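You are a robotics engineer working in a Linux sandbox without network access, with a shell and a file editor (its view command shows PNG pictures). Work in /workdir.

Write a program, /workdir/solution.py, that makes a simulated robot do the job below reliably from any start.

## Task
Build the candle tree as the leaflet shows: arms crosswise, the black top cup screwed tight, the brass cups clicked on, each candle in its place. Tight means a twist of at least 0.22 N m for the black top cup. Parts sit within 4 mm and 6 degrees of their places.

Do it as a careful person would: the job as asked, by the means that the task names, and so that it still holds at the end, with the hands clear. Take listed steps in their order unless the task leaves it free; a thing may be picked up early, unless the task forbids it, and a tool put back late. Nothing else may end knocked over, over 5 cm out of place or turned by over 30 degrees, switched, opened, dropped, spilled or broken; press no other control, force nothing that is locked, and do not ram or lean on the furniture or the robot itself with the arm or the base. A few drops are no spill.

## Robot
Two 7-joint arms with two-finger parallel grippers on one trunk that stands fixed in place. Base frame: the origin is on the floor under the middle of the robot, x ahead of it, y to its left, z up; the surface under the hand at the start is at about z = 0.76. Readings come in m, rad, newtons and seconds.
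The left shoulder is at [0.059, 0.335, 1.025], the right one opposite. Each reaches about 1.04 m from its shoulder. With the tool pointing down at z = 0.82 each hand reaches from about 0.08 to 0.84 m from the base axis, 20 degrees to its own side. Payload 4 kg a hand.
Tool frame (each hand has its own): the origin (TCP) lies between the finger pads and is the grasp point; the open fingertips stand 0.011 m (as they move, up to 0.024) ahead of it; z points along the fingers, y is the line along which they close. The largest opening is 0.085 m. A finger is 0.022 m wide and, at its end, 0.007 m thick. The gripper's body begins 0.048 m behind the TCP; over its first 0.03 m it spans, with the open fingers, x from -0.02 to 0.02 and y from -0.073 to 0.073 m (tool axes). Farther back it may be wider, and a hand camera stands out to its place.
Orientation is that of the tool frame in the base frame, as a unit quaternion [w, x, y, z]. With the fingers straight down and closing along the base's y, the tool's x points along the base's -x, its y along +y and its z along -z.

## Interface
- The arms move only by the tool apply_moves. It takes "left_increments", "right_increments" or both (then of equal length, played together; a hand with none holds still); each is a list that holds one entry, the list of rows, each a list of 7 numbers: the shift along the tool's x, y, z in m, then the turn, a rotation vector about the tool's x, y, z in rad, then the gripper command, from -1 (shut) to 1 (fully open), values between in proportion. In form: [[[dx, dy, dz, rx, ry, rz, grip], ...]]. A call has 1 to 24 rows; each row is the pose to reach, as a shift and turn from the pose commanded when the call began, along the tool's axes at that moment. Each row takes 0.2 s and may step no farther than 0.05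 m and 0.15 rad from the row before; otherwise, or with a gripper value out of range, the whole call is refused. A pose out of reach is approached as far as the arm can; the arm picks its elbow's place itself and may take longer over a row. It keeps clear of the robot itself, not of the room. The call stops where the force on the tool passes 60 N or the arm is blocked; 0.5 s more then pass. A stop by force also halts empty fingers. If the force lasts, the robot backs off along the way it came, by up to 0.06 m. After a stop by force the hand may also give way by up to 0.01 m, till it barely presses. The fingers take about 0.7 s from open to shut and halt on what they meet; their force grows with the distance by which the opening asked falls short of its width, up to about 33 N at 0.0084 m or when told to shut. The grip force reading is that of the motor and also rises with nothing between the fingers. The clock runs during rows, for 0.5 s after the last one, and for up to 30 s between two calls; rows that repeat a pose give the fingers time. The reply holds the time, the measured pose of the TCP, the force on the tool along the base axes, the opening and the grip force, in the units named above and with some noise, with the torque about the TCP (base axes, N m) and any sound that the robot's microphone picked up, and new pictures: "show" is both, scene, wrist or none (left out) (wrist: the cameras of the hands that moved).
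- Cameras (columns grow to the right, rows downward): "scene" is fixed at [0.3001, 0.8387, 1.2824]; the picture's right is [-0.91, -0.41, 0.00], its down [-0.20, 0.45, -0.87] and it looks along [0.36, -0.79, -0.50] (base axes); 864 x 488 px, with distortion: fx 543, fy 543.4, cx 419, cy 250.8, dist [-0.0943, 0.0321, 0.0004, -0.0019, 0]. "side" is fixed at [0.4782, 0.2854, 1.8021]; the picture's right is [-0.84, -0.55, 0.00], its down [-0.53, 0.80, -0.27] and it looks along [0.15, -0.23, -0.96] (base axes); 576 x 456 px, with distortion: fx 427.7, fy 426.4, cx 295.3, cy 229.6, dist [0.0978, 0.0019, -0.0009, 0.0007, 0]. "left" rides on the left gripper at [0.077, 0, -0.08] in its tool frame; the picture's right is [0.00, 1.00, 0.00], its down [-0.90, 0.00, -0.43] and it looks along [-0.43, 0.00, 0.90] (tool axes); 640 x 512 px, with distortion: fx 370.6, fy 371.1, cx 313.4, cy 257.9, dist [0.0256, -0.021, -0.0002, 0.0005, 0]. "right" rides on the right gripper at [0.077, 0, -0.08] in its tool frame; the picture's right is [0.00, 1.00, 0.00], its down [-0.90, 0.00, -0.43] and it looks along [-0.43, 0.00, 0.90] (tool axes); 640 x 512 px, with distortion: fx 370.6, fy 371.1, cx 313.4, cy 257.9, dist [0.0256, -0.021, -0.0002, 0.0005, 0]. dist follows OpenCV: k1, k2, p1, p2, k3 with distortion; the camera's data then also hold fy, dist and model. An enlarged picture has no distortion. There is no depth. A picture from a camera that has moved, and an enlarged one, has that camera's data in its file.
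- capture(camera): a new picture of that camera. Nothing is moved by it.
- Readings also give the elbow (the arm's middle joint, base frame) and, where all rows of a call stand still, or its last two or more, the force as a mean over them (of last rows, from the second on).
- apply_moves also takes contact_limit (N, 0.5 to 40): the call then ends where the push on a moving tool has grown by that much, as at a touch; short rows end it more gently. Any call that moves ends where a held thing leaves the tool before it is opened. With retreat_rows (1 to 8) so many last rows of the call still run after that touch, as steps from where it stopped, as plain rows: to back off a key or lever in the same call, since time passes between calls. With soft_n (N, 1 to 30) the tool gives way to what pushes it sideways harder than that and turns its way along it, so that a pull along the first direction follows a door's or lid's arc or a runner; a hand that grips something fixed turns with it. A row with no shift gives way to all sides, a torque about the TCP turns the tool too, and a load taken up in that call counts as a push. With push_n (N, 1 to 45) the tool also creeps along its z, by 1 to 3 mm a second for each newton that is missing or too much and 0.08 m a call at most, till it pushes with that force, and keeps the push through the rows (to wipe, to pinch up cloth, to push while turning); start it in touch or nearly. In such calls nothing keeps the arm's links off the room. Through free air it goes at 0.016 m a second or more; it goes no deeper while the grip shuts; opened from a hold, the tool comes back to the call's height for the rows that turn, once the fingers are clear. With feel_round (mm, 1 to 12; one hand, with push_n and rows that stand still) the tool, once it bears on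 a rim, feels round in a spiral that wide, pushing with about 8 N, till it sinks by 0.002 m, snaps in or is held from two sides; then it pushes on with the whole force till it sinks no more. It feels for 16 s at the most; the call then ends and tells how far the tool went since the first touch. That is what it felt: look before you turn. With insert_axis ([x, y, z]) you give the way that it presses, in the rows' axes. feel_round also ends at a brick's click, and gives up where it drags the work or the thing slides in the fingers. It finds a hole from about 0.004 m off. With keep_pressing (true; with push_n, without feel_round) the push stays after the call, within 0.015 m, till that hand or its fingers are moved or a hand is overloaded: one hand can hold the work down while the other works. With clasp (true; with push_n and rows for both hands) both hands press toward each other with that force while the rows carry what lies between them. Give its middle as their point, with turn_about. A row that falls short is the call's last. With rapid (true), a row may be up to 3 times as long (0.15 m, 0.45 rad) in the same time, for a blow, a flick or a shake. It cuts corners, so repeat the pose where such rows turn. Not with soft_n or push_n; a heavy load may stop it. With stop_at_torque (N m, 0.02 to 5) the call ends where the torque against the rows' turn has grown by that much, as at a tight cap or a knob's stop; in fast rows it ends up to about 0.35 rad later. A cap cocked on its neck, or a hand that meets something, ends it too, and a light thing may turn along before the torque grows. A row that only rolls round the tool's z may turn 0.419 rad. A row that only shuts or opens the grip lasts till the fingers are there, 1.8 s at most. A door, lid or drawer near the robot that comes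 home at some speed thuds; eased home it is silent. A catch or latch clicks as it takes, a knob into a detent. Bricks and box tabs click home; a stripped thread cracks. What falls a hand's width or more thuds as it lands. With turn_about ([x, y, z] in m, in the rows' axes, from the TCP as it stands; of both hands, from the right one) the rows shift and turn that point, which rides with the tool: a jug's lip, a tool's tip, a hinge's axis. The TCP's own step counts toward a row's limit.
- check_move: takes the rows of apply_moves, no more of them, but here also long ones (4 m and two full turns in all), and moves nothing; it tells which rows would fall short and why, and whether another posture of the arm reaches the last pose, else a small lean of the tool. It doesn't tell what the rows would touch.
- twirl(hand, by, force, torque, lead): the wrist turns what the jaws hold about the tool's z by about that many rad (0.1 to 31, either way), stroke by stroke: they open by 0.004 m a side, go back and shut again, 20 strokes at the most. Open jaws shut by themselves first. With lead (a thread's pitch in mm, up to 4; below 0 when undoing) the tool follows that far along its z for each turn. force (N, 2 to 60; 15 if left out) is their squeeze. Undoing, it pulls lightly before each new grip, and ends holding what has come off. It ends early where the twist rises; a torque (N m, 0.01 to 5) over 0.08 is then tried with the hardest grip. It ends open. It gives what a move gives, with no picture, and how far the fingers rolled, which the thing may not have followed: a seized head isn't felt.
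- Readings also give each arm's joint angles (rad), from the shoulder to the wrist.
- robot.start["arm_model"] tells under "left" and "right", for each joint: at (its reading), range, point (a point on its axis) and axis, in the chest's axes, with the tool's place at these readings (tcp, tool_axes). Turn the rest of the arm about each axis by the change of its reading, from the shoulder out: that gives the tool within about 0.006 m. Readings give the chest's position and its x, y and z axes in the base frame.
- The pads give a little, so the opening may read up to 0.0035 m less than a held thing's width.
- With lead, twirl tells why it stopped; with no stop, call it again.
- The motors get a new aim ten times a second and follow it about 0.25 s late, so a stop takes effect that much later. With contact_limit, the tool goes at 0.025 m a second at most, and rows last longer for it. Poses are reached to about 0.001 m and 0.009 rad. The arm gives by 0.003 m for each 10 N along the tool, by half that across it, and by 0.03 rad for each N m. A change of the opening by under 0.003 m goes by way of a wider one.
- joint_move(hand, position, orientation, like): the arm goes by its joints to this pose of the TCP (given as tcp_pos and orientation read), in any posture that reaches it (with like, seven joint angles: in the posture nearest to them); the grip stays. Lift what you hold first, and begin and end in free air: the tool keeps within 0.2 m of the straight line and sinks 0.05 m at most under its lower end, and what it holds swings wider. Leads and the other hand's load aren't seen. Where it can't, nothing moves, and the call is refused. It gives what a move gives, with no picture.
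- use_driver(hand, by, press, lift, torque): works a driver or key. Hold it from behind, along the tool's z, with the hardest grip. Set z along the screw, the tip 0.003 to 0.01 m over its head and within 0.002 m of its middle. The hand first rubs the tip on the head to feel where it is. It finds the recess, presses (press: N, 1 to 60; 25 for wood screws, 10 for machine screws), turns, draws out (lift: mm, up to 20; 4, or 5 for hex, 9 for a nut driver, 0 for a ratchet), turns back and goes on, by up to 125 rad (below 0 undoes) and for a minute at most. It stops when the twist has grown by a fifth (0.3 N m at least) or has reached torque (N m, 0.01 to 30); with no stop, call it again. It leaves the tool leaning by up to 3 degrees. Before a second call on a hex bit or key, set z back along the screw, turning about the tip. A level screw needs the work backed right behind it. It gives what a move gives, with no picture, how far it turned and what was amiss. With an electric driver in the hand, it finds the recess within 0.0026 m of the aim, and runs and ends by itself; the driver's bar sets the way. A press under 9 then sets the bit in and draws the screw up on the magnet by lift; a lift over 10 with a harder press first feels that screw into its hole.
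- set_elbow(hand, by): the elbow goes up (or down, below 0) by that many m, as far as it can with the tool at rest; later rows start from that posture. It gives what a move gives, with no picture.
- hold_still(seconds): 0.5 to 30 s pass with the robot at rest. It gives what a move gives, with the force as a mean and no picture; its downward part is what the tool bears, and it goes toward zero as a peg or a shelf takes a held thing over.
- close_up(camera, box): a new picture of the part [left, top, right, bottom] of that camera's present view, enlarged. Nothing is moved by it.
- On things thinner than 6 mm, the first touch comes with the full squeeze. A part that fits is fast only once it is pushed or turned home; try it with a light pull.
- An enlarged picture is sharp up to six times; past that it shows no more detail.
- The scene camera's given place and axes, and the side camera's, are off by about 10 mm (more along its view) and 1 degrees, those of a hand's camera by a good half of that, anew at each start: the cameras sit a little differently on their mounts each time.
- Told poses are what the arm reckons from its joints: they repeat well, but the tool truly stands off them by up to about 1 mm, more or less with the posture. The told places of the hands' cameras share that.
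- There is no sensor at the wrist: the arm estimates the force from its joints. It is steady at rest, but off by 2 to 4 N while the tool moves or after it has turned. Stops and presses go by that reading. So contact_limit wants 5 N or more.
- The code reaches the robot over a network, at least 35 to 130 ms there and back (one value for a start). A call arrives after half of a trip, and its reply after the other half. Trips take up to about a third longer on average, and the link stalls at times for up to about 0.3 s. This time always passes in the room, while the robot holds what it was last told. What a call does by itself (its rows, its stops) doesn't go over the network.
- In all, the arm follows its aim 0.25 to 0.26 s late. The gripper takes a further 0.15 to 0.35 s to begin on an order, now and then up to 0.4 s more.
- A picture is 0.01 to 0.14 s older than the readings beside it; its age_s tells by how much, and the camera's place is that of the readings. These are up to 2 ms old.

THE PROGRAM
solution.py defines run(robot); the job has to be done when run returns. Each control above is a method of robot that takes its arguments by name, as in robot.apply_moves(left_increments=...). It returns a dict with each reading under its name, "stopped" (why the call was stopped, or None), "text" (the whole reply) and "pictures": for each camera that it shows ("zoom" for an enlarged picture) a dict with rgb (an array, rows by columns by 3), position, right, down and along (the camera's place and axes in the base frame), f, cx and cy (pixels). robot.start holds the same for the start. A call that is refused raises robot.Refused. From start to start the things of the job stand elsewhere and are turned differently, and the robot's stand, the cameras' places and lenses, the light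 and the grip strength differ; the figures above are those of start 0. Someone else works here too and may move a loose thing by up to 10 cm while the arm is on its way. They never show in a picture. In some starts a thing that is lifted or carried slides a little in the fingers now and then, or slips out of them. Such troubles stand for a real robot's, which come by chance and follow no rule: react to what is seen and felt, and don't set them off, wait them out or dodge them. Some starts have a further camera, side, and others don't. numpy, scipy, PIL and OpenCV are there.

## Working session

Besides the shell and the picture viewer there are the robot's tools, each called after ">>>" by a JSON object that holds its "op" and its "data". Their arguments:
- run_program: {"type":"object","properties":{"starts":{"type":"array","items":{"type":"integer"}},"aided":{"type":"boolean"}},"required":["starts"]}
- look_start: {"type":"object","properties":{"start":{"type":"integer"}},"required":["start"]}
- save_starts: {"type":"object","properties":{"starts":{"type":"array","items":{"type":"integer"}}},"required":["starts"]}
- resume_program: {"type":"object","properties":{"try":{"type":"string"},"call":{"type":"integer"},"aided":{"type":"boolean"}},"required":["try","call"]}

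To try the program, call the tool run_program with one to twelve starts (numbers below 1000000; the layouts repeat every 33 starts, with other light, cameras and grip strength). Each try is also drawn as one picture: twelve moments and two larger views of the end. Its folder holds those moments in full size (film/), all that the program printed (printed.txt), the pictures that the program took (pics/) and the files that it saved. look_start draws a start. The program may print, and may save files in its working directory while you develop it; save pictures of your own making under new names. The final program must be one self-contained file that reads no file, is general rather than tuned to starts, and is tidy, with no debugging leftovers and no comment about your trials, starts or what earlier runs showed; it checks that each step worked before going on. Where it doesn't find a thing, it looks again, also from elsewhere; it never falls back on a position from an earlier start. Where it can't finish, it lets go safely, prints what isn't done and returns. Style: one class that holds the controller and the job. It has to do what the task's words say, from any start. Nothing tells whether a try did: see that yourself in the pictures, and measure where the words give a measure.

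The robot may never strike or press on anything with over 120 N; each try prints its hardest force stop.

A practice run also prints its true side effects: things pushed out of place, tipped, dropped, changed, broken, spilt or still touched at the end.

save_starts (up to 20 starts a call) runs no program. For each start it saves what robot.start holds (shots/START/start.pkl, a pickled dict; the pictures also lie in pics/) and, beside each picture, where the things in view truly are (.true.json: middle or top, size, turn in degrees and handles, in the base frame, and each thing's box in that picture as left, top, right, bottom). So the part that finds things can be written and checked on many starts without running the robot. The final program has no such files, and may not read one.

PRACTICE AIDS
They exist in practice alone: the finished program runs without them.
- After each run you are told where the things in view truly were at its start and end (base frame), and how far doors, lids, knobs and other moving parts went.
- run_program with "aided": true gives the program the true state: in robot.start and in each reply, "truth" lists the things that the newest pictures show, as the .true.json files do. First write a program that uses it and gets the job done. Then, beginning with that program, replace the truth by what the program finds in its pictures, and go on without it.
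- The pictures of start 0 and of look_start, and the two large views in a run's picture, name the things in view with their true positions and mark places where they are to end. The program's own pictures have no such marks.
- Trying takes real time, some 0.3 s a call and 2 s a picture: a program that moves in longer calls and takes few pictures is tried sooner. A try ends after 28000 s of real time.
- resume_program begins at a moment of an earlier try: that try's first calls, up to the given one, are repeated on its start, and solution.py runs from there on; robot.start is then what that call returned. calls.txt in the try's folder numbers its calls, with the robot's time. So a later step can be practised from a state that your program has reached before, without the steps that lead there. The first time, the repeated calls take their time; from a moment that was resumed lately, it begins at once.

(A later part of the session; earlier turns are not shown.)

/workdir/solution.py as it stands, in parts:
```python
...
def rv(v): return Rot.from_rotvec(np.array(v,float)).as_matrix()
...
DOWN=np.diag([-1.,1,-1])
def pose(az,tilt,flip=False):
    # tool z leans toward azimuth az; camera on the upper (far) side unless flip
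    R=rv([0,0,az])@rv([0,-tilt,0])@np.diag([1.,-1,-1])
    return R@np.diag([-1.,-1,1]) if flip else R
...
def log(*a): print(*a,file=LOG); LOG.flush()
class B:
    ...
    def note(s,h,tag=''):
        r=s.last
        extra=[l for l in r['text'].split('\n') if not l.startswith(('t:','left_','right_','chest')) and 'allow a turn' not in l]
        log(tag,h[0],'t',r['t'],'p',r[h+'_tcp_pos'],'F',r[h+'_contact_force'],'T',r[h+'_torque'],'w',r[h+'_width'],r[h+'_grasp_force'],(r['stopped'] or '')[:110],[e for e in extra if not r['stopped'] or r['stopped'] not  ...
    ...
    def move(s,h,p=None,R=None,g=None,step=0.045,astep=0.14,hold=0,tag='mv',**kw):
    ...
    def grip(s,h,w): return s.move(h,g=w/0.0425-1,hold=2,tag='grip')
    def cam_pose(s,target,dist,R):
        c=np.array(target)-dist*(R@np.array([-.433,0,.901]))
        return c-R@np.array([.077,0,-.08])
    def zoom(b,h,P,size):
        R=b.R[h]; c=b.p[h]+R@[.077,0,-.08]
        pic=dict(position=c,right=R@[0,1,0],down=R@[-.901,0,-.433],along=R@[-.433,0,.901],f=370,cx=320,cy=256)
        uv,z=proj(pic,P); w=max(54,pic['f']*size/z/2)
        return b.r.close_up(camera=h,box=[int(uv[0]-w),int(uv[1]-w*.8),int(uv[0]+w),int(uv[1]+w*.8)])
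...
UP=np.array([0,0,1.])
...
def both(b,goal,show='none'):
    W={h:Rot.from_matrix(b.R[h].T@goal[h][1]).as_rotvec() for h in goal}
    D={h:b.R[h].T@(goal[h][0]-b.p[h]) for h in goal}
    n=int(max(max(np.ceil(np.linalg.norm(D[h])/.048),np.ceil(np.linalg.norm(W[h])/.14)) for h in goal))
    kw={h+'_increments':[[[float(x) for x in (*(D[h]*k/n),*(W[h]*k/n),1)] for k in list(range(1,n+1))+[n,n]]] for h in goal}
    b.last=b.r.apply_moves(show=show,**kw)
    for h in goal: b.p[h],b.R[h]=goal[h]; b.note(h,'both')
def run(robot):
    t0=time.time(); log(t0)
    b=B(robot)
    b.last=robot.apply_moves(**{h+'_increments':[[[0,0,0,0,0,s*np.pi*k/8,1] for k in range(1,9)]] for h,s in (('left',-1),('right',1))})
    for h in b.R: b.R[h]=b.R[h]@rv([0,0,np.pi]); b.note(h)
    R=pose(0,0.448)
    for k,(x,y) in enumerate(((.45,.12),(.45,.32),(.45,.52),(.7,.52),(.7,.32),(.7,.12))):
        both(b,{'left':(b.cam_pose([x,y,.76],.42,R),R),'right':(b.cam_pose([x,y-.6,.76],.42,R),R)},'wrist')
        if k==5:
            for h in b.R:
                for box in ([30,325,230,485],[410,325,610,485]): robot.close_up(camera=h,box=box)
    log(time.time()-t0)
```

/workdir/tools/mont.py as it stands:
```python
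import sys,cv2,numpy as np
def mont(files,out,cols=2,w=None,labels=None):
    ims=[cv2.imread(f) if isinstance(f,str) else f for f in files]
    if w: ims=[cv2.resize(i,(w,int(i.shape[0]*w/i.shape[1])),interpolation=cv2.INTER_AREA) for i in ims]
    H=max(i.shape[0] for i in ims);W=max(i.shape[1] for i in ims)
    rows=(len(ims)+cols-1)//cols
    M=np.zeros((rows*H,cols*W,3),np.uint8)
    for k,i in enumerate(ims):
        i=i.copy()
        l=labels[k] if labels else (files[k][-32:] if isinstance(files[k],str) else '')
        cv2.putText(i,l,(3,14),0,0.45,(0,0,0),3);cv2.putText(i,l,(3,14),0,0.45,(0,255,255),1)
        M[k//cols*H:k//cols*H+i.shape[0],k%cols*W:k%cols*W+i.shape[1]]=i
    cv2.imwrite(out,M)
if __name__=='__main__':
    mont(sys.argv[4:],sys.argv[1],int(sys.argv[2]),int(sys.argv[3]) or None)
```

View /workdir/v/a.png

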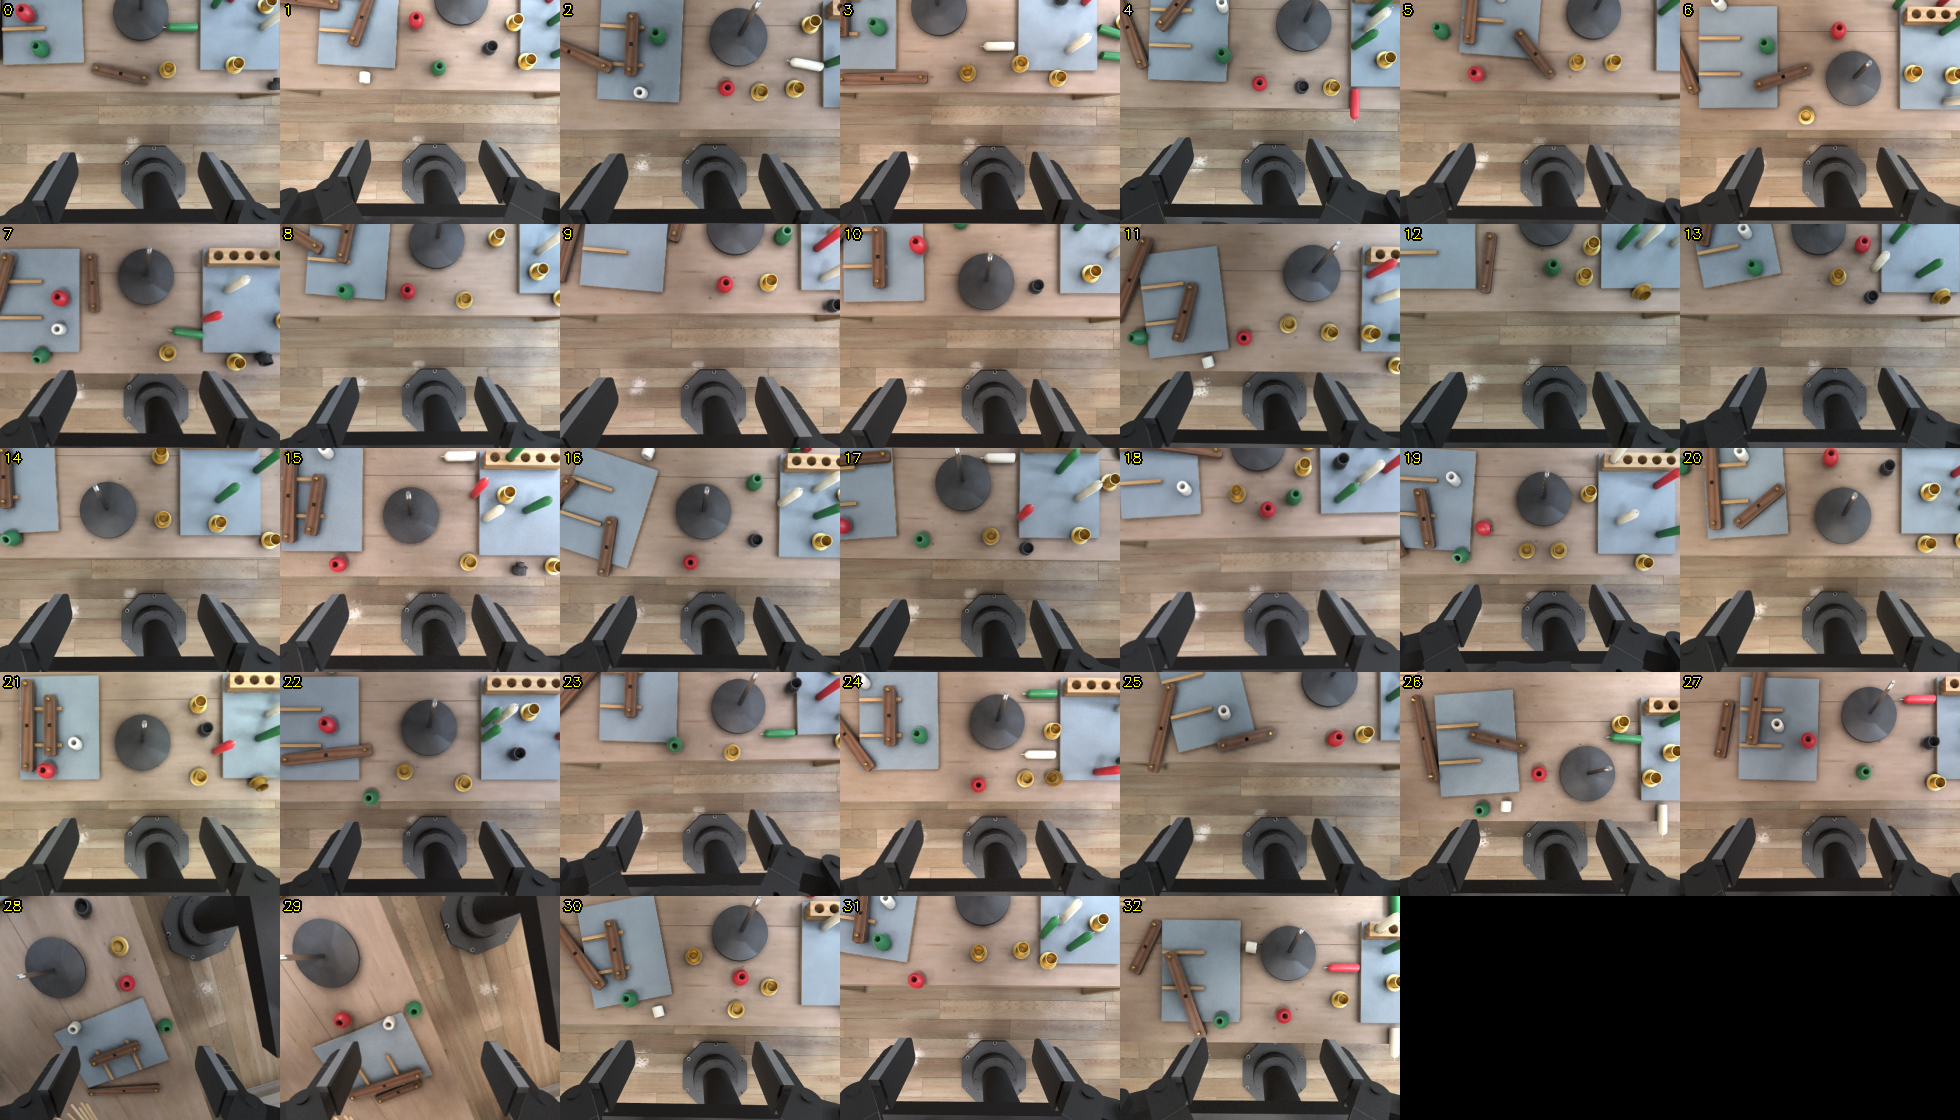

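View /workdir/v/b.png

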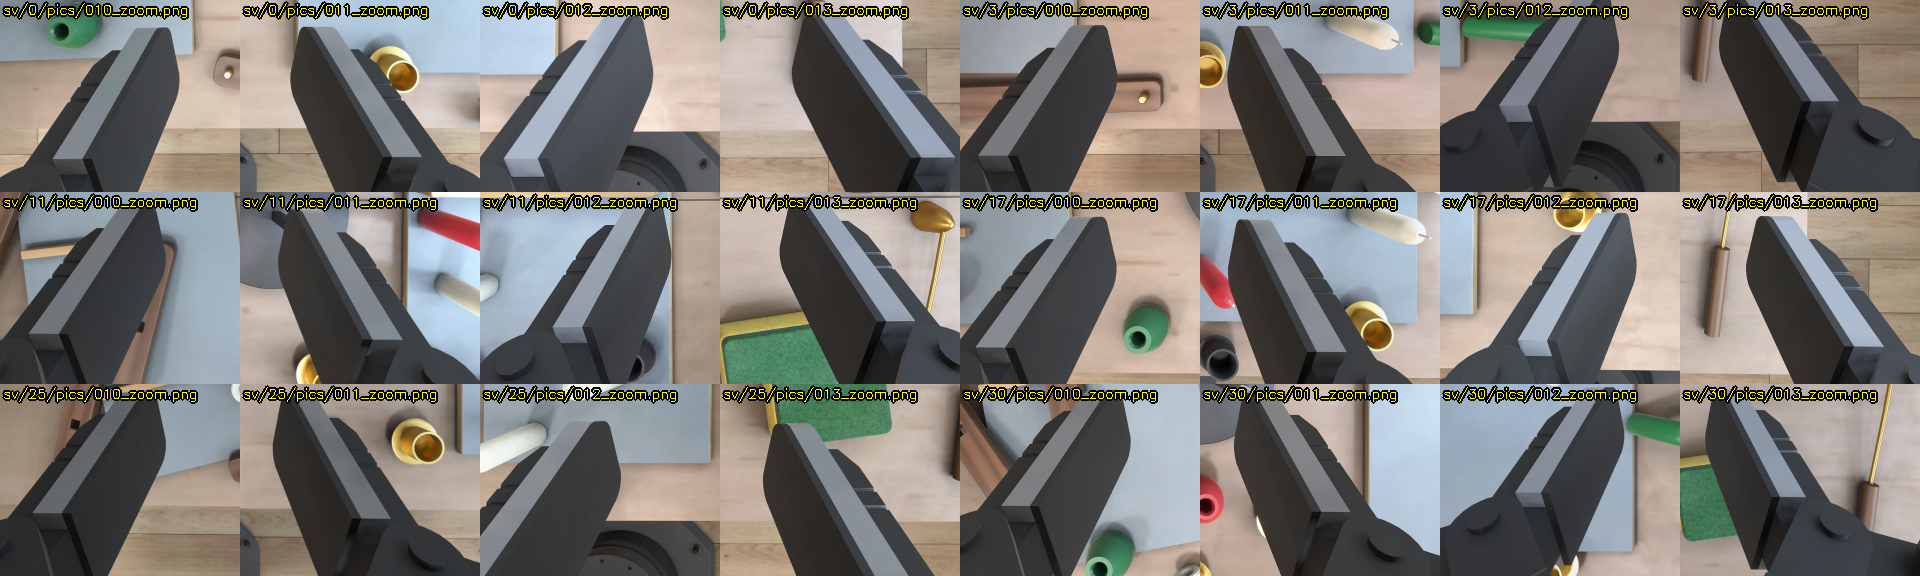

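```bash
cd /workdir && cut -c1-330 sv/28/log.txt; python3 - <<'E'
import pickle,numpy as np
np.set_printoptions(precision=2,suppress=True,linewidth=200)
for s in range(33):
    d=pickle.load(open(f'shots/{s}/start.pkl','rb'))
    print(s,np.array(d['left_tcp_pos']),np.array(d['left_joint angles']),np.array(d['right_tcp_pos']),np.array(d['right_joint angles']))
E
grep -l "reach" sv/*/log.txt; grep -ho "e=[0-9.]*/[0-9.]*" sv/*/log.txt | sort -t= -k2 -n | tail -20 | tr '\n' ' '
```

```text
1797989969.9742024
 l t 1.9 p [0.4523, 0.0799, 1.0711] F [1.8, -2.1, 0.3] T [0.11, 0.29, 0.11] w 0.0851 0.1  ['right hand out of reach, approached as far as the arm can: row 3 (row 3: joint 6, 7 at its end (1 is at the shoulder); short by 0.001 m and 0.14 rad)']
 r t 1.9 p [0.5258, -0.3927, 1.0197] F [-0.7, 1.1, 0.5] T [-0.29, -0.33, -0.01] w 0.0851 0.1  ['right hand out of reach, approached as far as the arm can: row 3 (row 3: joint 6, 7 at its end (1 is at the shoulder); short by 0.001 m and 0.14 rad)']
both l t 2.6 p [0.4649, 0.0851, 1.0709] F [1.1, -2.6, 0.1] T [0.18, 0.18, -0.11] w 0.0851 0.0  ['right hand out of reach, approached as far as the arm can: row 1 (row 1: joint 6, 7 at its end (1 is at the shoulder); short by 0.036 m and 0.105 rad)']
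both r t 2.6 p [0.5269, -0.3951, 1.0199] F [-0.9, 0.6, -0.6] T [-0.22, -0.23, -0.02] w 0.0851 0.0  ['right hand out of reach, approached as far as the arm can: row 1 (row 1: joint 6, 7 at its end (1 is at the shoulder); short by 0.036 m and 0.105 rad)']
both l t 5.5 p [0.6294, 0.0168, 1.0707] F [1.0, -1.5, 0.7] T [0.05, 0.2, -0.02] w 0.0851 0.1  ['left hand out of reach, approached as far as the arm can: row 5 (row 5: joint 4, 6 at its end (1 is at the shoulder); short by 0.022 m and 0.0 rad)']
both r t 5.5 p [0.3549, -0.4971, 1.0192] F [1.4, 0.6, -0.4] T [-0.24, 0.11, 0.1] w 0.0851 0.0  ['left hand out of reach, approached as far as the arm can: row 5 (row 5: joint 4, 6 at its end (1 is at the shoulder); short by 0.022 m and 0.0 rad)']
both l t 6.5 p [0.6295, 0.017, 1.0702] F [2.4, -1.6, 0.0] T [0.06, 0.35, 0.09] w 0.0851 0.1  ['left hand out of reach, approached as far as the arm can: row 1 (row 1: joint 4, 6 at its end (1 is at the shoulder); short by 0.04 m and 0.0 rad)']
both r t 6.5 p [0.3202, -0.518, 1.0187] F [-0.8, -0.1, -0.6] T [-0.11, -0.12, 0.02] w 0.0851 0.2  ['left hand out of reach, approached as far as the arm can: row 1 (row 1: joint 4, 6 at its end (1 is at the shoulder); short by 0.04 m and 0.0 rad)']
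both l t 9.9 p [0.5562, -0.1539, 1.0042] F [0.0, -2.7, 1.8] T [0.27, 0.06, 0.15] w 0.0851 0.0  ['left hand out of reach, approached as far as the arm can: row 5 (row 5: joint 4 at its end (1 is at the shoulder); short by 0.011 m and 0.0 rad)', "right hand out of reach, approached as far as the arm can: row 5 (row 5: the arm woul
both r t 9.9 p [0.2348, -0.3722, 0.9387] F [-1.3, 0.2, -1.7] T [-0.2, -0.43, 0.1] w 0.0851 0.0  ['left hand out of reach, approached as far as the arm can: row 5 (row 5: joint 4 at its end (1 is at the shoulder); short by 0.011 m and 0.0 rad)', "right hand out of reach, approached as far as the arm can: row 5 (row 5: the arm wou
both l t 14.2 p [0.4228, -0.0995, 1.0024] F [0.3, -3.5, -0.9] T [0.33, 0.06, 0.1] w 0.0851 0.1 stopped in row 5 (left hand): the arm was blocked (arm near the other arm); the commanded pose is now the meas ['left hand out of reach, approached as far as the arm can: row 5 (row 5: the arm would meet the other arm; short by 0.034 m
both r t 14.2 p [0.358, -0.2985, 0.9394] F [-0.7, 1.0, -2.4] T [-0.29, -0.19, 0.0] w 0.0851 0.2 stopped in row 5 (left hand): the arm was blocked (arm near the other arm); the commanded pose is now the meas ['left hand out of reach, approached as far as the arm can: row 5 (row 5: the arm would meet the other arm; short by 0.034 
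both l t 15.0 p [0.3875, -0.0846, 1.0001] F [0.1, -1.8, -0.1] T [0.05, -0.15, 0.15] w 0.0851 0.0  ['right hand out of reach, approached as far as the arm can: row 1 (row 1: the arm would meet the other arm; short by 0.007 m and 0.0 rad)', 'stops so far: 1']
both r t 15.0 p [0.3855, -0.2822, 0.9389] F [-0.8, -0.5, -1.6] T [-0.03, -0.16, 0.09] w 0.0851 0.0  ['right hand out of reach, approached as far as the arm can: row 1 (row 1: the arm would meet the other arm; short by 0.007 m and 0.0 rad)', 'stops so far: 1']
35.427653789520264
0 [0.43 0.17 1.06] [-0.19  0.34 -0.84  1.54  0.26  1.38  2.47] [ 0.51 -0.19  1.03] [-0.18  0.53 -0.82  1.36  0.39  1.42  2.51]
1 [0.44 0.13 1.08] [ 0.12  0.34 -0.54  1.37  0.17  1.48  2.49] [ 0.4  -0.22  1.11] [-0.67  0.33 -1.32  1.52  0.32  1.53  2.49]
2 [0.54 0.1  1.01] [ 0.18  0.61 -0.51  1.22  0.29  1.38  2.48] [ 0.48 -0.26  1.06] [-0.58  0.53 -1.22  1.47  0.5   1.49  2.5 ]
3 [0.47 0.27 1.04] [-0.63  0.59 -1.32  1.52  0.57  1.48  2.44] [ 0.45 -0.09  1.11] [ 0.33  0.38 -0.37  1.2   0.13  1.59  2.47]
4 [0.51 0.18 1.01] [-0.1   0.52 -0.68  1.41  0.33  1.33  2.54] [ 0.4  -0.23  1.1 ] [-0.7   0.32 -1.33  1.54  0.31  1.52  2.51]
5 [0.53 0.12 1.01] [ 0.08  0.6  -0.62  1.26  0.34  1.38  2.46] [ 0.47 -0.28  1.1 ] [-0.66  0.47 -1.24  1.41  0.44  1.57  2.6 ]
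6 [0.48 0.26 1.03] [-0.22  0.35 -0.55  1.54  0.18  1.3   2.79] [ 0.48 -0.25  1.05] [-0.56  0.58 -1.26  1.48  0.56  1.48  2.44]
7 [0.49 0.22 1.05] [-0.44  0.59 -1.2   1.4   0.55  1.51  2.41] [ 0.43 -0.15  1.07] [-0.08  0.34 -0.75  1.45  0.23  1.44  2.47]
8 [0.43 0.16 1.06] [-0.18  0.35 -0.86  1.52  0.27  1.39  2.44] [ 0.5  -0.21  1.01] [-0.33  0.56 -0.98  1.48  0.47  1.35  2.46]
9 [0.53 0.13 1.02] [ 0.06  0.58 -0.63  1.26  0.34  1.4   2.48] [ 0.46 -0.29  1.06] [-0.77  0.61 -1.48  1.54  0.61  1.54  2.43]
10 [0.42 0.18 1.11] [-0.28  0.31 -0.94  1.42  0.25  1.53  2.5 ] [ 0.45 -0.3   1.08] [-0.81  0.55 -1.46  1.49  0.55  1.58  2.51]
11 [0.45 0.08 1.08] [ 0.36  0.4  -0.33  1.28  0.13  1.49  2.47] [ 0.48 -0.25  1.03] [-0.53  0.58 -1.2   1.52  0.54  1.42  2.44]
12 [0.49 0.23 1.05] [-0.04  0.35 -0.38  1.44  0.13  1.37  2.8 ] [ 0.4  -0.23  1.11] [-0.7   0.32 -1.33  1.54  0.31  1.53  2.5 ]
13 [0.49 0.24 1.05] [-0.06  0.34 -0.38  1.47  0.13  1.36  2.82] [ 0.5  -0.22  1.03] [-0.41  0.56 -1.09  1.44  0.5   1.43  2.45]
14 [0.43 0.16 1.09] [-0.07  0.3  -0.68  1.45  0.19  1.46  2.53] [ 0.41 -0.2   1.08] [-0.53  0.38 -1.25  1.54  0.36  1.49  2.41]
15 [0.42 0.18 1.08] [-0.03  0.23 -0.53  1.51  0.12  1.43  2.63] [ 0.42 -0.18  1.1 ] [-0.21  0.29 -0.82  1.46  0.21  1.49  2.53]
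16 [0.5  0.2  1.01] [-0.17  0.49 -0.71  1.45  0.32  1.32  2.58] [ 0.4  -0.23  1.1 ] [-0.69  0.33 -1.32  1.55  0.32  1.51  2.5 ]
17 [0.47 0.27 1.1 ] [-0.59  0.43 -1.13  1.38  0.39  1.57  2.64] [ 0.45 -0.1   1.04] [ 0.15  0.41 -0.57  1.45  0.22  1.35  2.41]
18 [0.43 0.17 1.1 ] [ 0.05  0.24 -0.47  1.45  0.11  1.48  2.62] [ 0.51 -0.18  1.05] [-0.16  0.52 -0.81  1.32  0.37  1.45  2.52]
19 [0.42 0.19 1.07] [-0.18  0.23 -0.69  1.56  0.15  1.4   2.63] [ 0.44 -0.14  1.09] [-0.03  0.33 -0.69  1.4   0.21  1.48  2.48]
20 [0.45 0.11 1.11] [ 0.21  0.35 -0.46  1.26  0.15  1.56  2.49] [ 0.4  -0.23  1.1 ] [-0.72  0.32 -1.33  1.57  0.31  1.5   2.51]
21 [0.49 0.23 1.05] [-0.15  0.39 -0.57  1.43  0.21  1.38  2.72] [ 0.5  -0.21  1.02] [-0.3   0.54 -0.93  1.45  0.43  1.37  2.49]
22 [0.5  0.21 1.04] [-0.18  0.45 -0.7   1.41  0.29  1.39  2.62] [ 0.5  -0.31  1.04] [-0.64  0.58 -1.18  1.47  0.54  1.45  2.6 ]
23 [0.45 0.09 1.03] [ 0.19  0.42 -0.54  1.42  0.21  1.35  2.4 ] [ 0.4  -0.22  1.11] [-0.65  0.33 -1.31  1.5   0.32  1.55  2.48]
24 [0.44 0.14 1.1 ] [ 0.11  0.31 -0.51  1.37  0.15  1.5   2.53] [ 0.42 -0.19  1.08] [-0.28  0.28 -0.87  1.53  0.22  1.43  2.54]
25 [0.45 0.08 1.08] [ 0.38  0.4  -0.3   1.27  0.12  1.49  2.47] [ 0.42 -0.34  1.11] [ 2.03 -0.56  1.41  1.57  0.56  1.66  2.55]
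26 [0.54 0.07 1.08] [ 0.32  0.61 -0.38  0.94  0.22  1.62  2.51] [ 0.45 -0.31  1.06] [-0.83  0.62 -1.53  1.56  0.62  1.55  2.44]
27 [0.45 0.1  1.07] [ 0.28  0.37 -0.38  1.35  0.14  1.45  2.49] [ 0.43 -0.34  1.1 ] [-0.98  0.46 -1.48  1.51  0.46  1.58  2.66]
28 [0.45 0.08 1.07] [ 0.33  0.4  -0.36  1.3   0.14  1.46  2.46] [ 0.53 -0.39  1.02] [ 0.53  0.58  1.14  1.45 -0.53  1.44 -2.53]
29 [0.44 0.11 1.04] [ 0.02  0.42 -0.73  1.46  0.28  1.36  2.37] [ 0.47 -0.39  1.11] [ 0.65  0.41  1.26  1.38 -0.4   1.62 -2.58]
30 [0.5  0.2  1.05] [-0.16  0.46 -0.7   1.37  0.3   1.41  2.61] [ 0.46 -0.3   1.03] [-0.78  0.69 -1.52  1.62  0.69  1.5   2.36]
31 [0.42 0.18 1.08] [-0.03  0.24 -0.54  1.51  0.12  1.42  2.62] [ 0.42 -0.2   1.08] [-0.5   0.39 -1.24  1.54  0.37  1.48  2.39]
32 [0.51 0.19 1.01] [-0.07  0.49 -0.61  1.42  0.28  1.31  2.59] [ 0.48 -0.26  1.07] [-0.56  0.52 -1.22  1.42  0.48  1.53  2.52]
sv/28/log.txt
sv/29/log.txt
```

```bash
cd /workdir && ls runs/007_start19/pics runs/008_start4/pics runs/004_start0/pics runs/012_start21/pics runs/015_start21/pics | grep -v json | tr '\n' ' '; python3 tools/mont.py v/a.png 4 480 runs/008_start4/pics/*zoom.png
```

```text
runs/004_start0/pics: 000_left.png 000_right.png 000_scene.png 000_side.png 003_zoom.png 006_zoom.png 008_zoom.png 011_zoom.png 013_zoom.png 016_zoom.png 018_zoom.png 021_zoom.png 023_zoom.png 026_zoom.png 028_zoom.png 031_zoom.png 034_zoom.png 037_zoom.png 039_zoom.png 042_zoom.png 044_zoom.png 047_zoom.png  runs/007_start19/pics: 000_left.png 000_right.png 000_scene.png 000_side.png 006_zoom.png 008_zoom.png 011_zoom.png 013_zoom.png 015_zoom.png 017_zoom.png 020_zoom.png 023_zoom.png 026_zoom.png 028_zoom.png 034_zoom.png 038_zoom.png 044_zoom.png  runs/008_start4/pics: 000_left.png 000_right.png 000_scene.png 000_side.png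 007_zoom.png 015_zoom.png 019_zoom.png 022_zoom.png 025_zoom.png  runs/012_start21/pics: 085_left.png 093_left.png 103_right.png 111_right.png 113_zoom.png 116_right.png 118_right.png 121_right.png 124_right.png 127_right.png  runs/015_start21/pics: 153_right.png 161_right.png 163_right.png 166_right.png 169_right.png 171_right.png 172_right.png 179_right.png 181_right.png 189_right.png 191_zoom.png 193_right.png 195_right.png 198_right.png 204_right.png 
```

View /workdir/v/a.png

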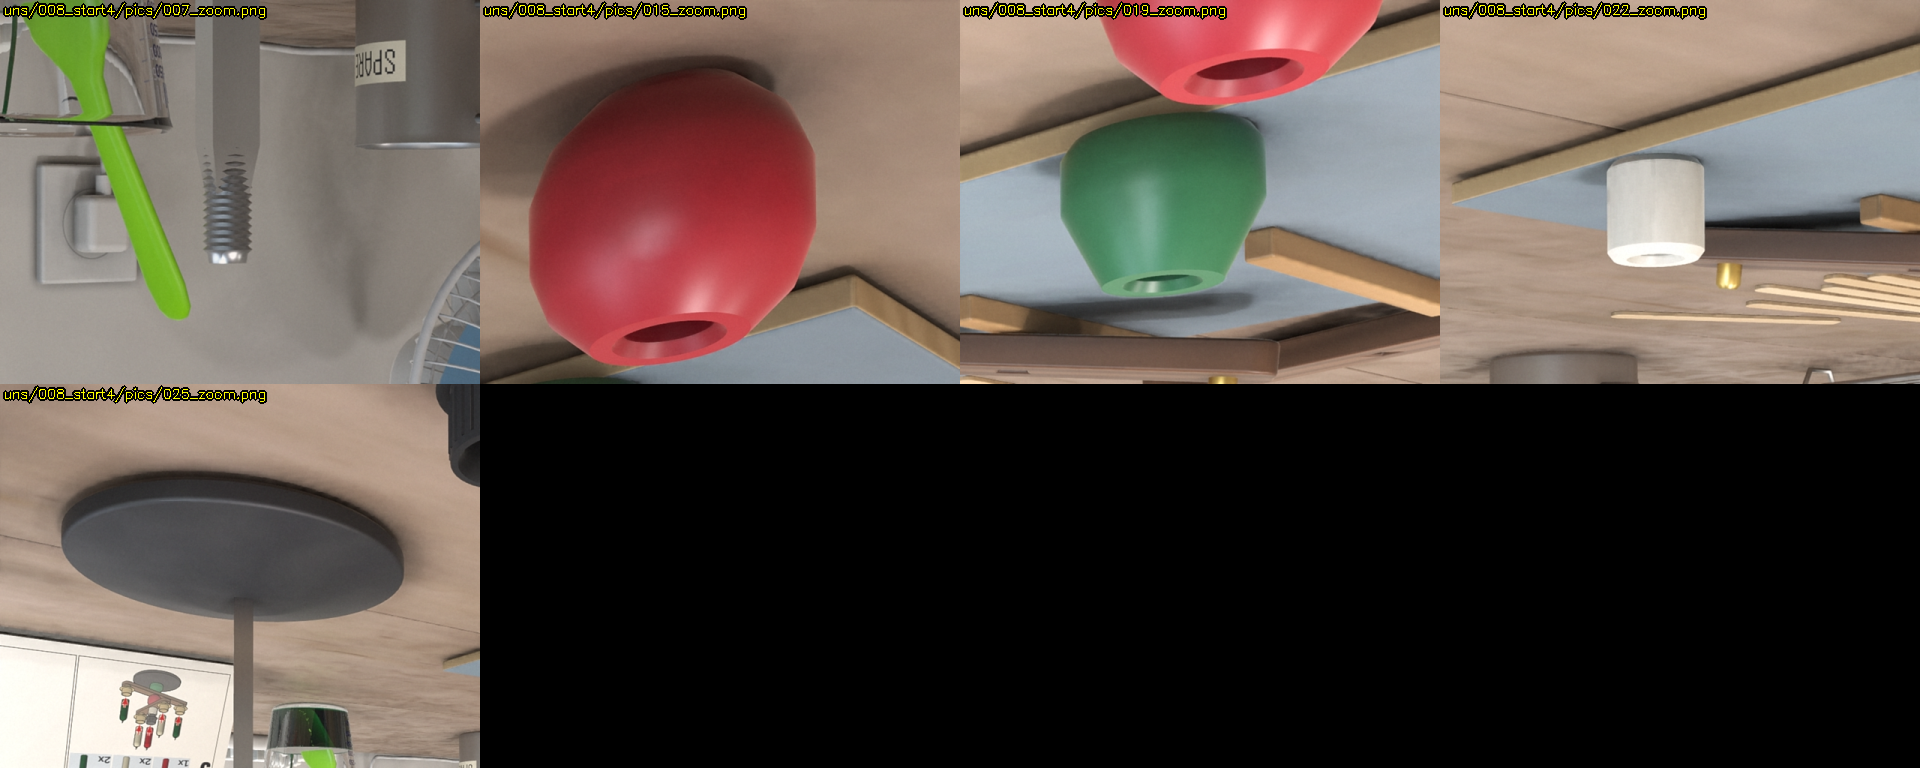

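```bash
cd /workdir && python3 tools/mont.py v/a.png 6 330 runs/004_start0/pics/*zoom.png runs/007_start19/pics/0{06,08,11,13,15,17,20,23,26,28,34,38}_zoom.png
```

```text
(no output)
```

View /workdir/v/a.png

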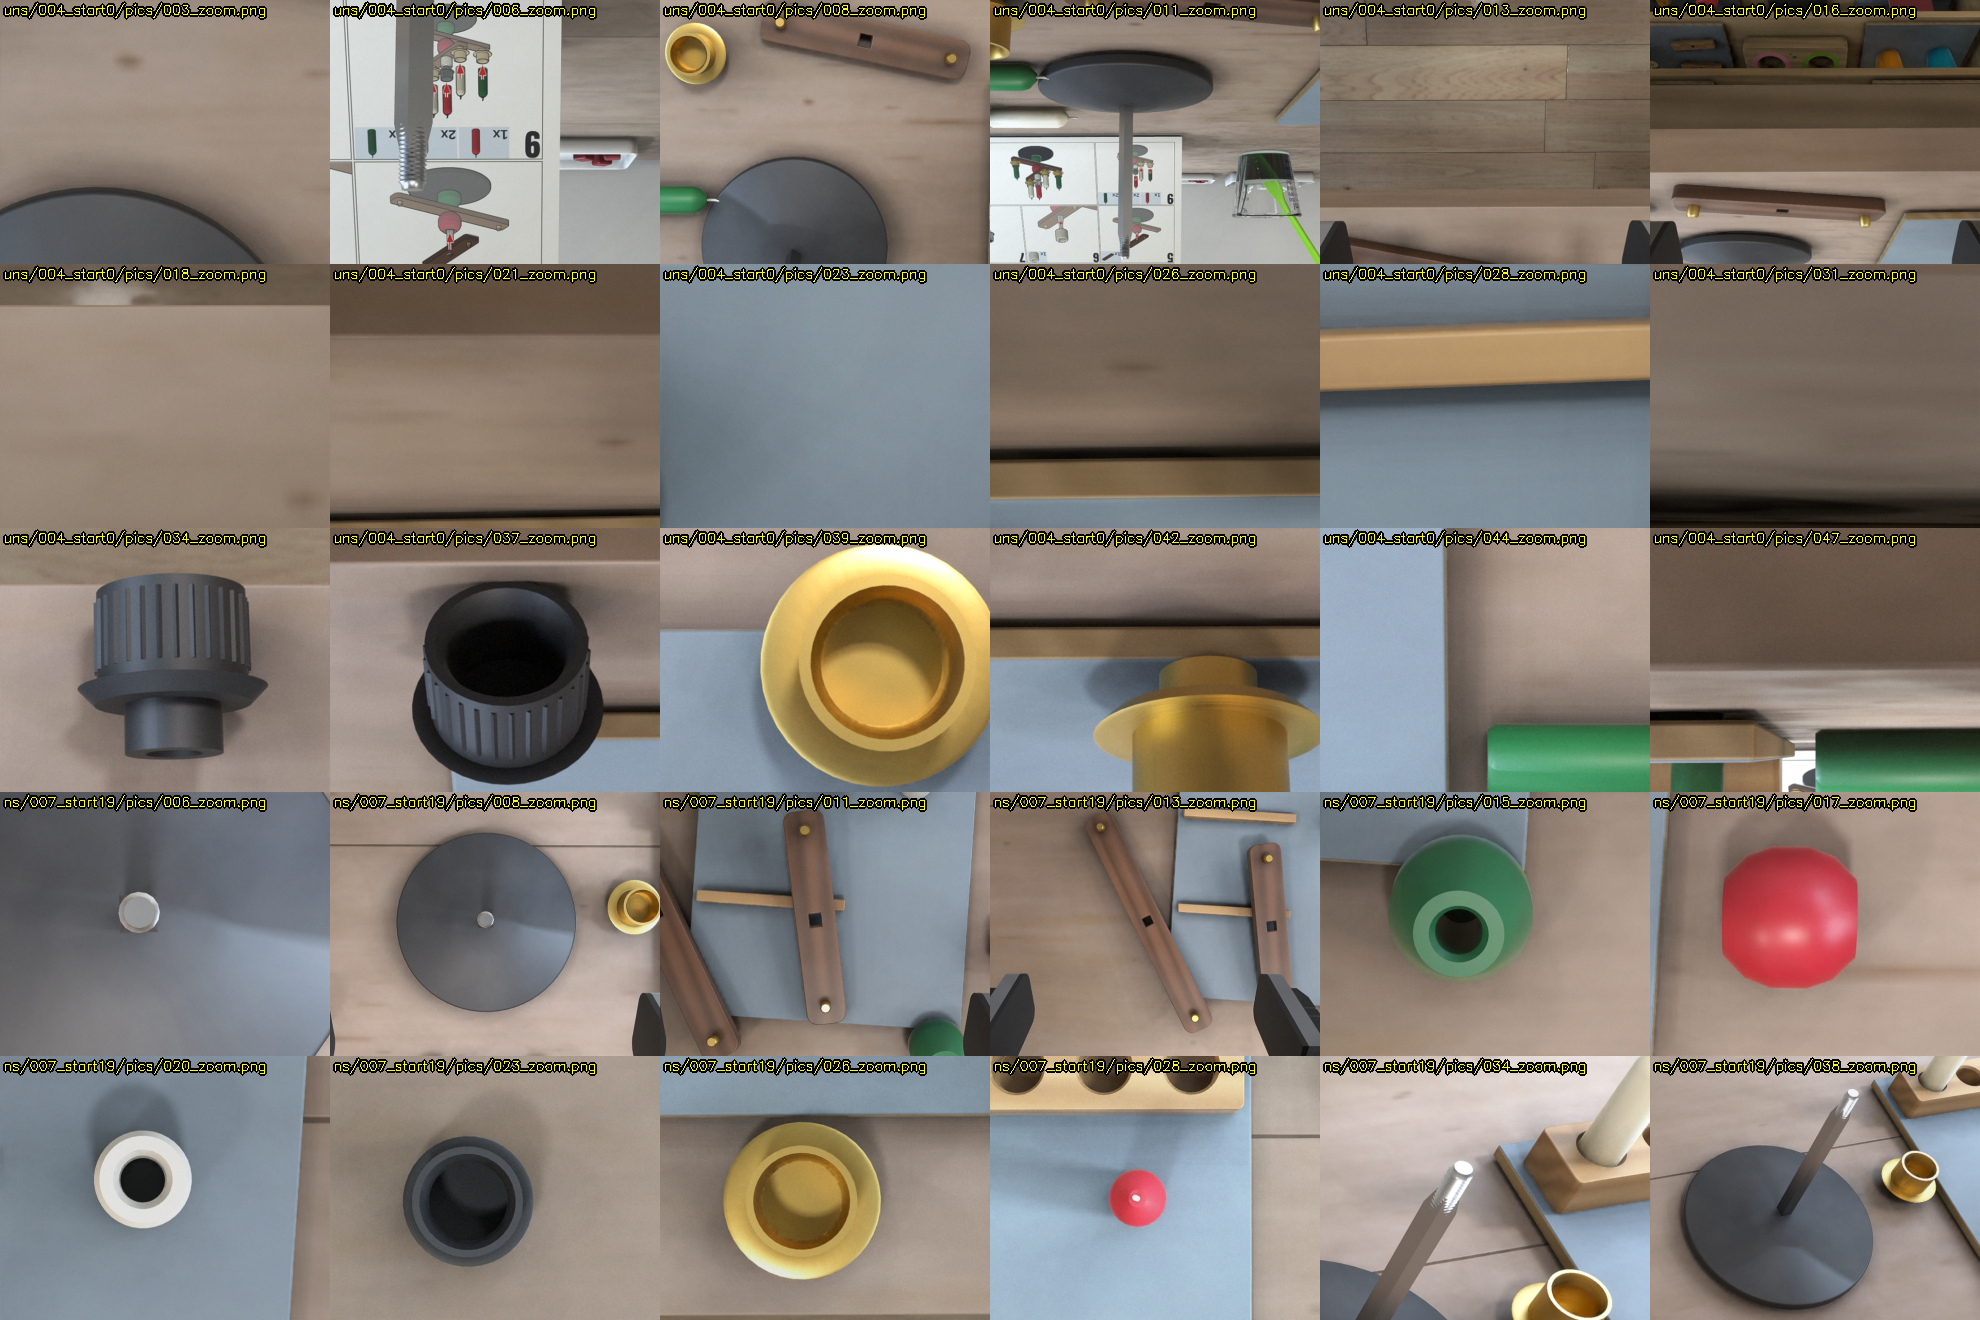

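```bash
cd /workdir && cp solution.py survey_prog.py && python3 - <<'E'
src=open('survey_prog.py').read()
head=src[:src.index('def run(robot):')]
open('solution.py','w').write(head+'''
def run(robot):
    b=B(robot)
    T=robot.start['truth']
    def get(n): return [np.array(t['centre']) for t in T if n in t['name']]
    base=get('base')[0]
    tg={'left':[(p,.07) for n in ('green bead','red bead','white bead') for p in get(n)]+[(p,.2) for p in get('short')]+[(base+UP*.05,.07)],
        'right':[(p,.07) for n in ('black','brass') for p in get(n)[:2]]+[(p,.11) for n in ('red taper','white taper') for p in get(n)[:1]]+[(base-UP*.06,.2)]}
    def visit(h,R,d):
        for p,s in tg[h]:
            q=b.cam_pose(p,d,R)
            while q[2]<.935: d+=.01; q=b.cam_pose(p,d,R)
            b.move(h,q,R,hold=3)
            try: b.zoom(h,p,s*1.2)
            except Exception as e: log(e)
    home={'left':np.array([.45,.45,1.08]),'right':np.array([.45,-.5,1.08])}
    both(b,{h:(home[h],DOWN) for h in home})
    for h,s in (('left',1),('right',-1)):
        visit(h,pose(-.3*s,.55,True),.3); b.move(h,b.p[h]+UP*.1); b.move(h,home[h],DOWN)
    sg={h:-np.sign(b.last[h+'_joint angles'][6])*(1 if h=='left' else -1) for h in home}
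    b.last=robot.apply_moves(**{h+'_increments':[[[0,0,0,0,0,float(sg[h]*np.pi*k/8),1] for k in range(1,9)]] for h in home})
    for h in b.R: b.R[h]=b.R[h]@rv([0,0,np.pi]); b.note(h)
    R=pose(0,0.448)
    for k,(x,y) in enumerate(((.45,.12),(.45,.32),(.45,.52),(.7,.52),(.7,.32),(.7,.12))):
        both(b,{'left':(b.cam_pose([x,y,.76],.42,R),R),'right':(b.cam_pose([x,y-.6,.76],.42,R),R)},'wrist')
    both(b,{h:(home[h]+[.15,0,0],R) for h in home})
    for h,s in (('left',1),('right',-1)):
        for w in (.085,.06,.04,.026,.018):
            b.grip(h,w); robot.close_up(camera=h,box=[120,190,520,510] if w<.05 else [0,0,640,512])
        b.grip(h,.085)
        visit(h,R,.25); visit(h,pose(-1.1*s,1.0),.3); b.move(h,b.p[h]+UP*.05); b.move(h,home[h]+[.15,0,0],R)
''')
E
```

```text
(no output)
```

>>> {"op": "run_program", "data": {"starts": [28,29,19,15], "aided": true}}

```text
start 28: the program ran to its end; ended at 134 s after 105 calls; force stops 0; side effects: none; picture: runs/019_start28/film.png
truly, at the start (base frame, m): candle tree base middle [0.628, -0.022, 0.831], turned 78.0 degrees; wide green bead middle [0.439, 0.216, 0.775], turned 128.0 degrees; round red bead middle [0.485, 0.072, 0.778], turned -120.0 degrees; slim white bead middle [0.656, 0.123, 0.782], turned -173.0 degrees; long wooden arm middle [0.631, 0.372, 0.769], turned -19.0 degrees; short wooden arm middle [0.595, 0.235, 0.786], turned 0.0 degrees; green taper candle middle [0.421, -0.296, 0.77], turned -91.0 degrees; green taper candle middle [0.62, -0.329, 0.807], turned 0.0 degrees; white taper candle middle [0.557, -0.187, 0.807], turned -104.0 degrees; white taper candle middle [0.616, -0.194, 0.807], turned 148.0 degrees; red taper candle middle [0.543, -0.329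, 0.807], turned -176.0 degrees; black top cup middle [0.505, -0.106, 0.775], turned 46.0 degrees; brass candle cup middle [0.562, -0.269, 0.784], turned -30.0 degrees; brass candle cup middle [0.51, -0.417, 0.775], turned 78.0 degrees; brass candle cup middle [0.469, -0.01, 0.775], turned 66.0 degrees; brass candle cup middle [0.616, -0.443, 0.775], turned -124.0 degrees
truly, at the end (base frame, m): candle tree base middle [0.628, -0.022, 0.831], turned 78.0 degrees; wide green bead middle [0.439, 0.216, 0.775], turned 128.0 degrees; round red bead middle [0.485, 0.072, 0.778], turned -120.0 degrees; slim white bead middle [0.656, 0.123, 0.782], turned -173.0 degrees; long wooden arm middle [0.631, 0.372, 0.769], turned -19.0 degrees; short wooden arm middle [0.595, 0.235, 0.786], turned 0.0 degrees; green taper candle middle [0.421, -0.296, 0.77], turned -91.0 degrees; green taper candle middle [0.62, -0.329, 0.807], turned 0.0 degrees; white taper candle middle [0.557, -0.187, 0.807], turned -104.0 degrees; white taper candle middle [0.616, -0.194, 0.807], turned 148.0 degrees; red taper candle middle [0.543, -0.329, 0.807], turned -176.0 degrees; black top cup middle [0.505, -0.106, 0.775], turned 46.0 degrees; brass candle cup middle [0.562, -0.269, 0.784], turned -30.0 degrees; brass candle cup middle [0.51, -0.417, 0.775], turned 78.0 degrees; brass candle cup middle [0.469, -0.01, 0.775], turned 66.0 degrees; brass candle cup middle [0.616, -0.443, 0.775], turned -124.0 degrees

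start 29: the program ran to its end; ended at 144 s after 105 calls; force stops 0; side effects: none; picture: runs/019_start29/film.png
truly, at the start (base frame, m): candle tree base middle [0.61, -0.011, 0.831], turned 59.0 degrees; wide green bead middle [0.485, 0.173, 0.775], turned 175.0 degrees; round red bead middle [0.652, 0.129, 0.778], turned -37.0 degrees; slim white bead middle [0.551, 0.178, 0.782], turned 15.0 degrees; long wooden arm middle [0.645, 0.34, 0.786], turned 0.0 degrees; short wooden arm middle [0.629, 0.39, 0.769], turned 4.0 degrees; green taper candle middle [0.601, -0.324, 0.807], turned 57.0 degrees; green taper candle middle [0.613, -0.161, 0.807], turned 115.0 degrees; white taper candle middle [0.825, -0.158, 0.77], turned -89.0 degrees; white taper candle middle [0.644, -0.216, 0.807], turned 162.0 degrees; red taper candle middle [0.701, -0.183, 0.807], turned -43.0 degrees; black top cup middle [0.615, -0.389, 0.775], turned 158.0 degrees; brass candle cup middle [0.539, -0.163, 0.784], turned 11.0 degrees; brass candle cup middle [0.568, -0.267, 0.784], turned 153.0 degrees; brass candle cup middle [0.539, -0.409, 0.775], turned -45.0 degrees; brass candle cup middle [0.663, -0.275, 0.784], turned -127.0 degrees
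truly, at the end (base frame, m): candle tree base middle [0.61, -0.011, 0.831], turned 59.0 degrees; wide green bead middle [0.485, 0.173, 0.775], turned 175.0 degrees; round red bead middle [0.652, 0.129, 0.778], turned -37.0 degrees; slim white bead middle [0.551, 0.178, 0.782], turned 15.0 degrees; long wooden arm middle [0.645, 0.34, 0.786], turned 0.0 degrees; short wooden arm middle [0.629, 0.39, 0.769], turned 4.0 degrees; green taper candle middle [0.601, -0.324, 0.807], turned 57.0 degrees; green taper candle middle [0.613, -0.161, 0.807], turned 115.0 degrees; white taper candle middle [0.825, -0.158, 0.77], turned -89.0 degrees; white taper candle middle [0.644, -0.216, 0.807], turned 162.0 degrees; red taper candle middle [0.701, -0.183, 0.807], turned -43.0 degrees; black top cup middle [0.615, -0.389, 0.775], turned 158.0 degrees; brass candle cup middle [0.539, -0.163, 0.784], turned 11.0 degrees; brass candle cup middle [0.568, -0.267, 0.784], turned 153.0 degrees; brass candle cup middle [0.539, -0.409, 0.775], turned -45.0 degrees; brass candle cup middle [0.663, -0.275, 0.784], turned -127.0 degrees

start 19: the program ran to its end; ended at 132 s after 105 calls; force stops 0; side effects: none; picture: runs/019_start19/film.png
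truly, at the start (base frame, m): candle tree base middle [0.607, 0.101, 0.831], turned -88.0 degrees; wide green bead middle [0.457, 0.313, 0.78], turned 79.0 degrees; round red bead middle [0.529, 0.253, 0.779], turned 179.0 degrees; slim white bead middle [0.65, 0.328, 0.782], turned -76.0 degrees; long wooden arm middle [0.554, 0.512, 0.776], turned -154.0 degrees; short wooden arm middle [0.549, 0.399, 0.785], turned -173.0 degrees; green taper candle middle [0.515, -0.197, 0.807], turned -141.0 degrees; green taper candle middle [0.738, -0.23, 0.798], turned 96.0 degrees; white taper candle middle [0.695, -0.068, 0.811], turned -90.0 degrees; white taper candle middle [0.549, -0.093, 0.807], turned 119.0 degrees; red taper candle middle [0.641, -0.19, 0.807], turned 62.0 degrees; black top cup middle [0.525, -0.29, 0.775], turned -6.0 degrees; brass candle cup middle [0.473, 0.145, 0.775], turned -172.0 degrees; brass candle cup middle [0.473, 0.063, 0.775], turned -59.0 degrees; brass candle cup middle [0.442, -0.156, 0.775], turned 164.0 degrees; brass candle cup middle [0.619, -0.014, 0.775], turned -108.0 degrees
truly, at the end (base frame, m): candle tree base middle [0.607, 0.101, 0.831], turned -88.0 degrees; wide green bead middle [0.457, 0.313, 0.78], turned 79.0 degrees; round red bead middle [0.529, 0.253, 0.779], turned 179.0 degrees; slim white bead middle [0.65, 0.328, 0.782], turned -76.0 degrees; long wooden arm middle [0.554, 0.512, 0.776], turned -154.0 degrees; short wooden arm middle [0.549, 0.399, 0.785], turned -173.0 degrees; green taper candle middle [0.515, -0.197, 0.807], turned -141.0 degrees; green taper candle middle [0.738, -0.23, 0.798], turned 96.0 degrees; white taper candle middle [0.695, -0.068, 0.811], turned -90.0 degrees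; white taper candle middle [0.549, -0.093, 0.807], turned 119.0 degrees; red taper candle middle [0.641, -0.19, 0.807], turned 62.0 degrees; black top cup middle [0.525, -0.29, 0.775], turned -6.0 degrees; brass candle cup middle [0.473, 0.145, 0.775], turned -172.0 degrees; brass candle cup middle [0.473, 0.063, 0.775], turned -59.0 degrees; brass candle cup middle [0.442, -0.156, 0.775], turned 164.0 degrees; brass candle cup middle [0.619, -0.014, 0.775], turned -108.0 degrees

start 15: the program ran to its end; ended at 139 s after 105 calls; force stops 0; side effects: none; picture: runs/019_start15/film.png
truly, at the start (base frame, m): candle tree base middle [0.564, 0.131, 0.831], turned -35.0 degrees; wide green bead middle [0.623, 0.518, 0.775], turned 80.0 degrees; round red bead middle [0.441, 0.307, 0.778], turned -46.0 degrees; slim white bead middle [0.714, 0.336, 0.782], turned -36.0 degrees; long wooden arm middle [0.605, 0.423, 0.786], turned 0.0 degrees; short wooden arm middle [0.583, 0.361, 0.786], turned -8.0 degrees; green taper candle middle [0.695, -0.104, 0.811], turned -90.0 degrees; green taper candle middle [0.576, -0.155, 0.807], turned 93.0 degrees; white taper candle middle [0.71, 0.01, 0.77], turned 1.0 degrees; white taper candle middle [0.557, -0.056, 0.807], turned 174.0 degrees; red taper candle middle [0.618, -0.028, 0.798], turned -33.0 degrees; black top cup middle [0.432, -0.135, 0.776], turned 93.0 degrees; brass candle cup middle [0.447, -0.013, 0.775], turned 47.0 degrees; brass candle cup middle [0.61, -0.099, 0.784], turned 99.0 degrees; brass candle cup middle [0.437, -0.222, 0.775], turned 118.0 degrees; brass candle cup middle [0.581, -0.304, 0.775], turned -65.0 degrees
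truly, at the end (base frame, m): candle tree base middle [0.564, 0.131, 0.831], turned -35.0 degrees; wide green bead middle [0.623, 0.518, 0.775], turned 80.0 degrees; round red bead middle [0.441, 0.307, 0.778], turned -46.0 degrees; slim white bead middle [0.714, 0.336, 0.782], turned -36.0 degrees; long wooden arm middle [0.605, 0.423, 0.786], turned 0.0 degrees; short wooden arm middle [0.583, 0.361, 0.786], turned -8.0 degrees; green taper candle middle [0.695, -0.104, 0.811], turned -90.0 degrees; green taper candle middle [0.576, -0.155, 0.807], turned 93.0 degrees; white taper candle middle [0.71, 0.01, 0.77], turned 1.0 degrees; white taper candle middle [0.557, -0.056, 0.807], turned 174.0 degrees; red taper candle middle [0.618, -0.028, 0.798], turned -33.0 degrees; black top cup middle [0.432, -0.135, 0.776], turned 93.0 degrees; brass candle cup middle [0.447, -0.013, 0.775], turned 47.0 degrees; brass candle cup middle [0.61, -0.099, 0.784], turned 99.0 degrees; brass candle cup middle [0.437, -0.222, 0.775], turned 118.0 degrees; brass candle cup middle [0.581, -0.304, 0.775], turned -65.0 degrees
```

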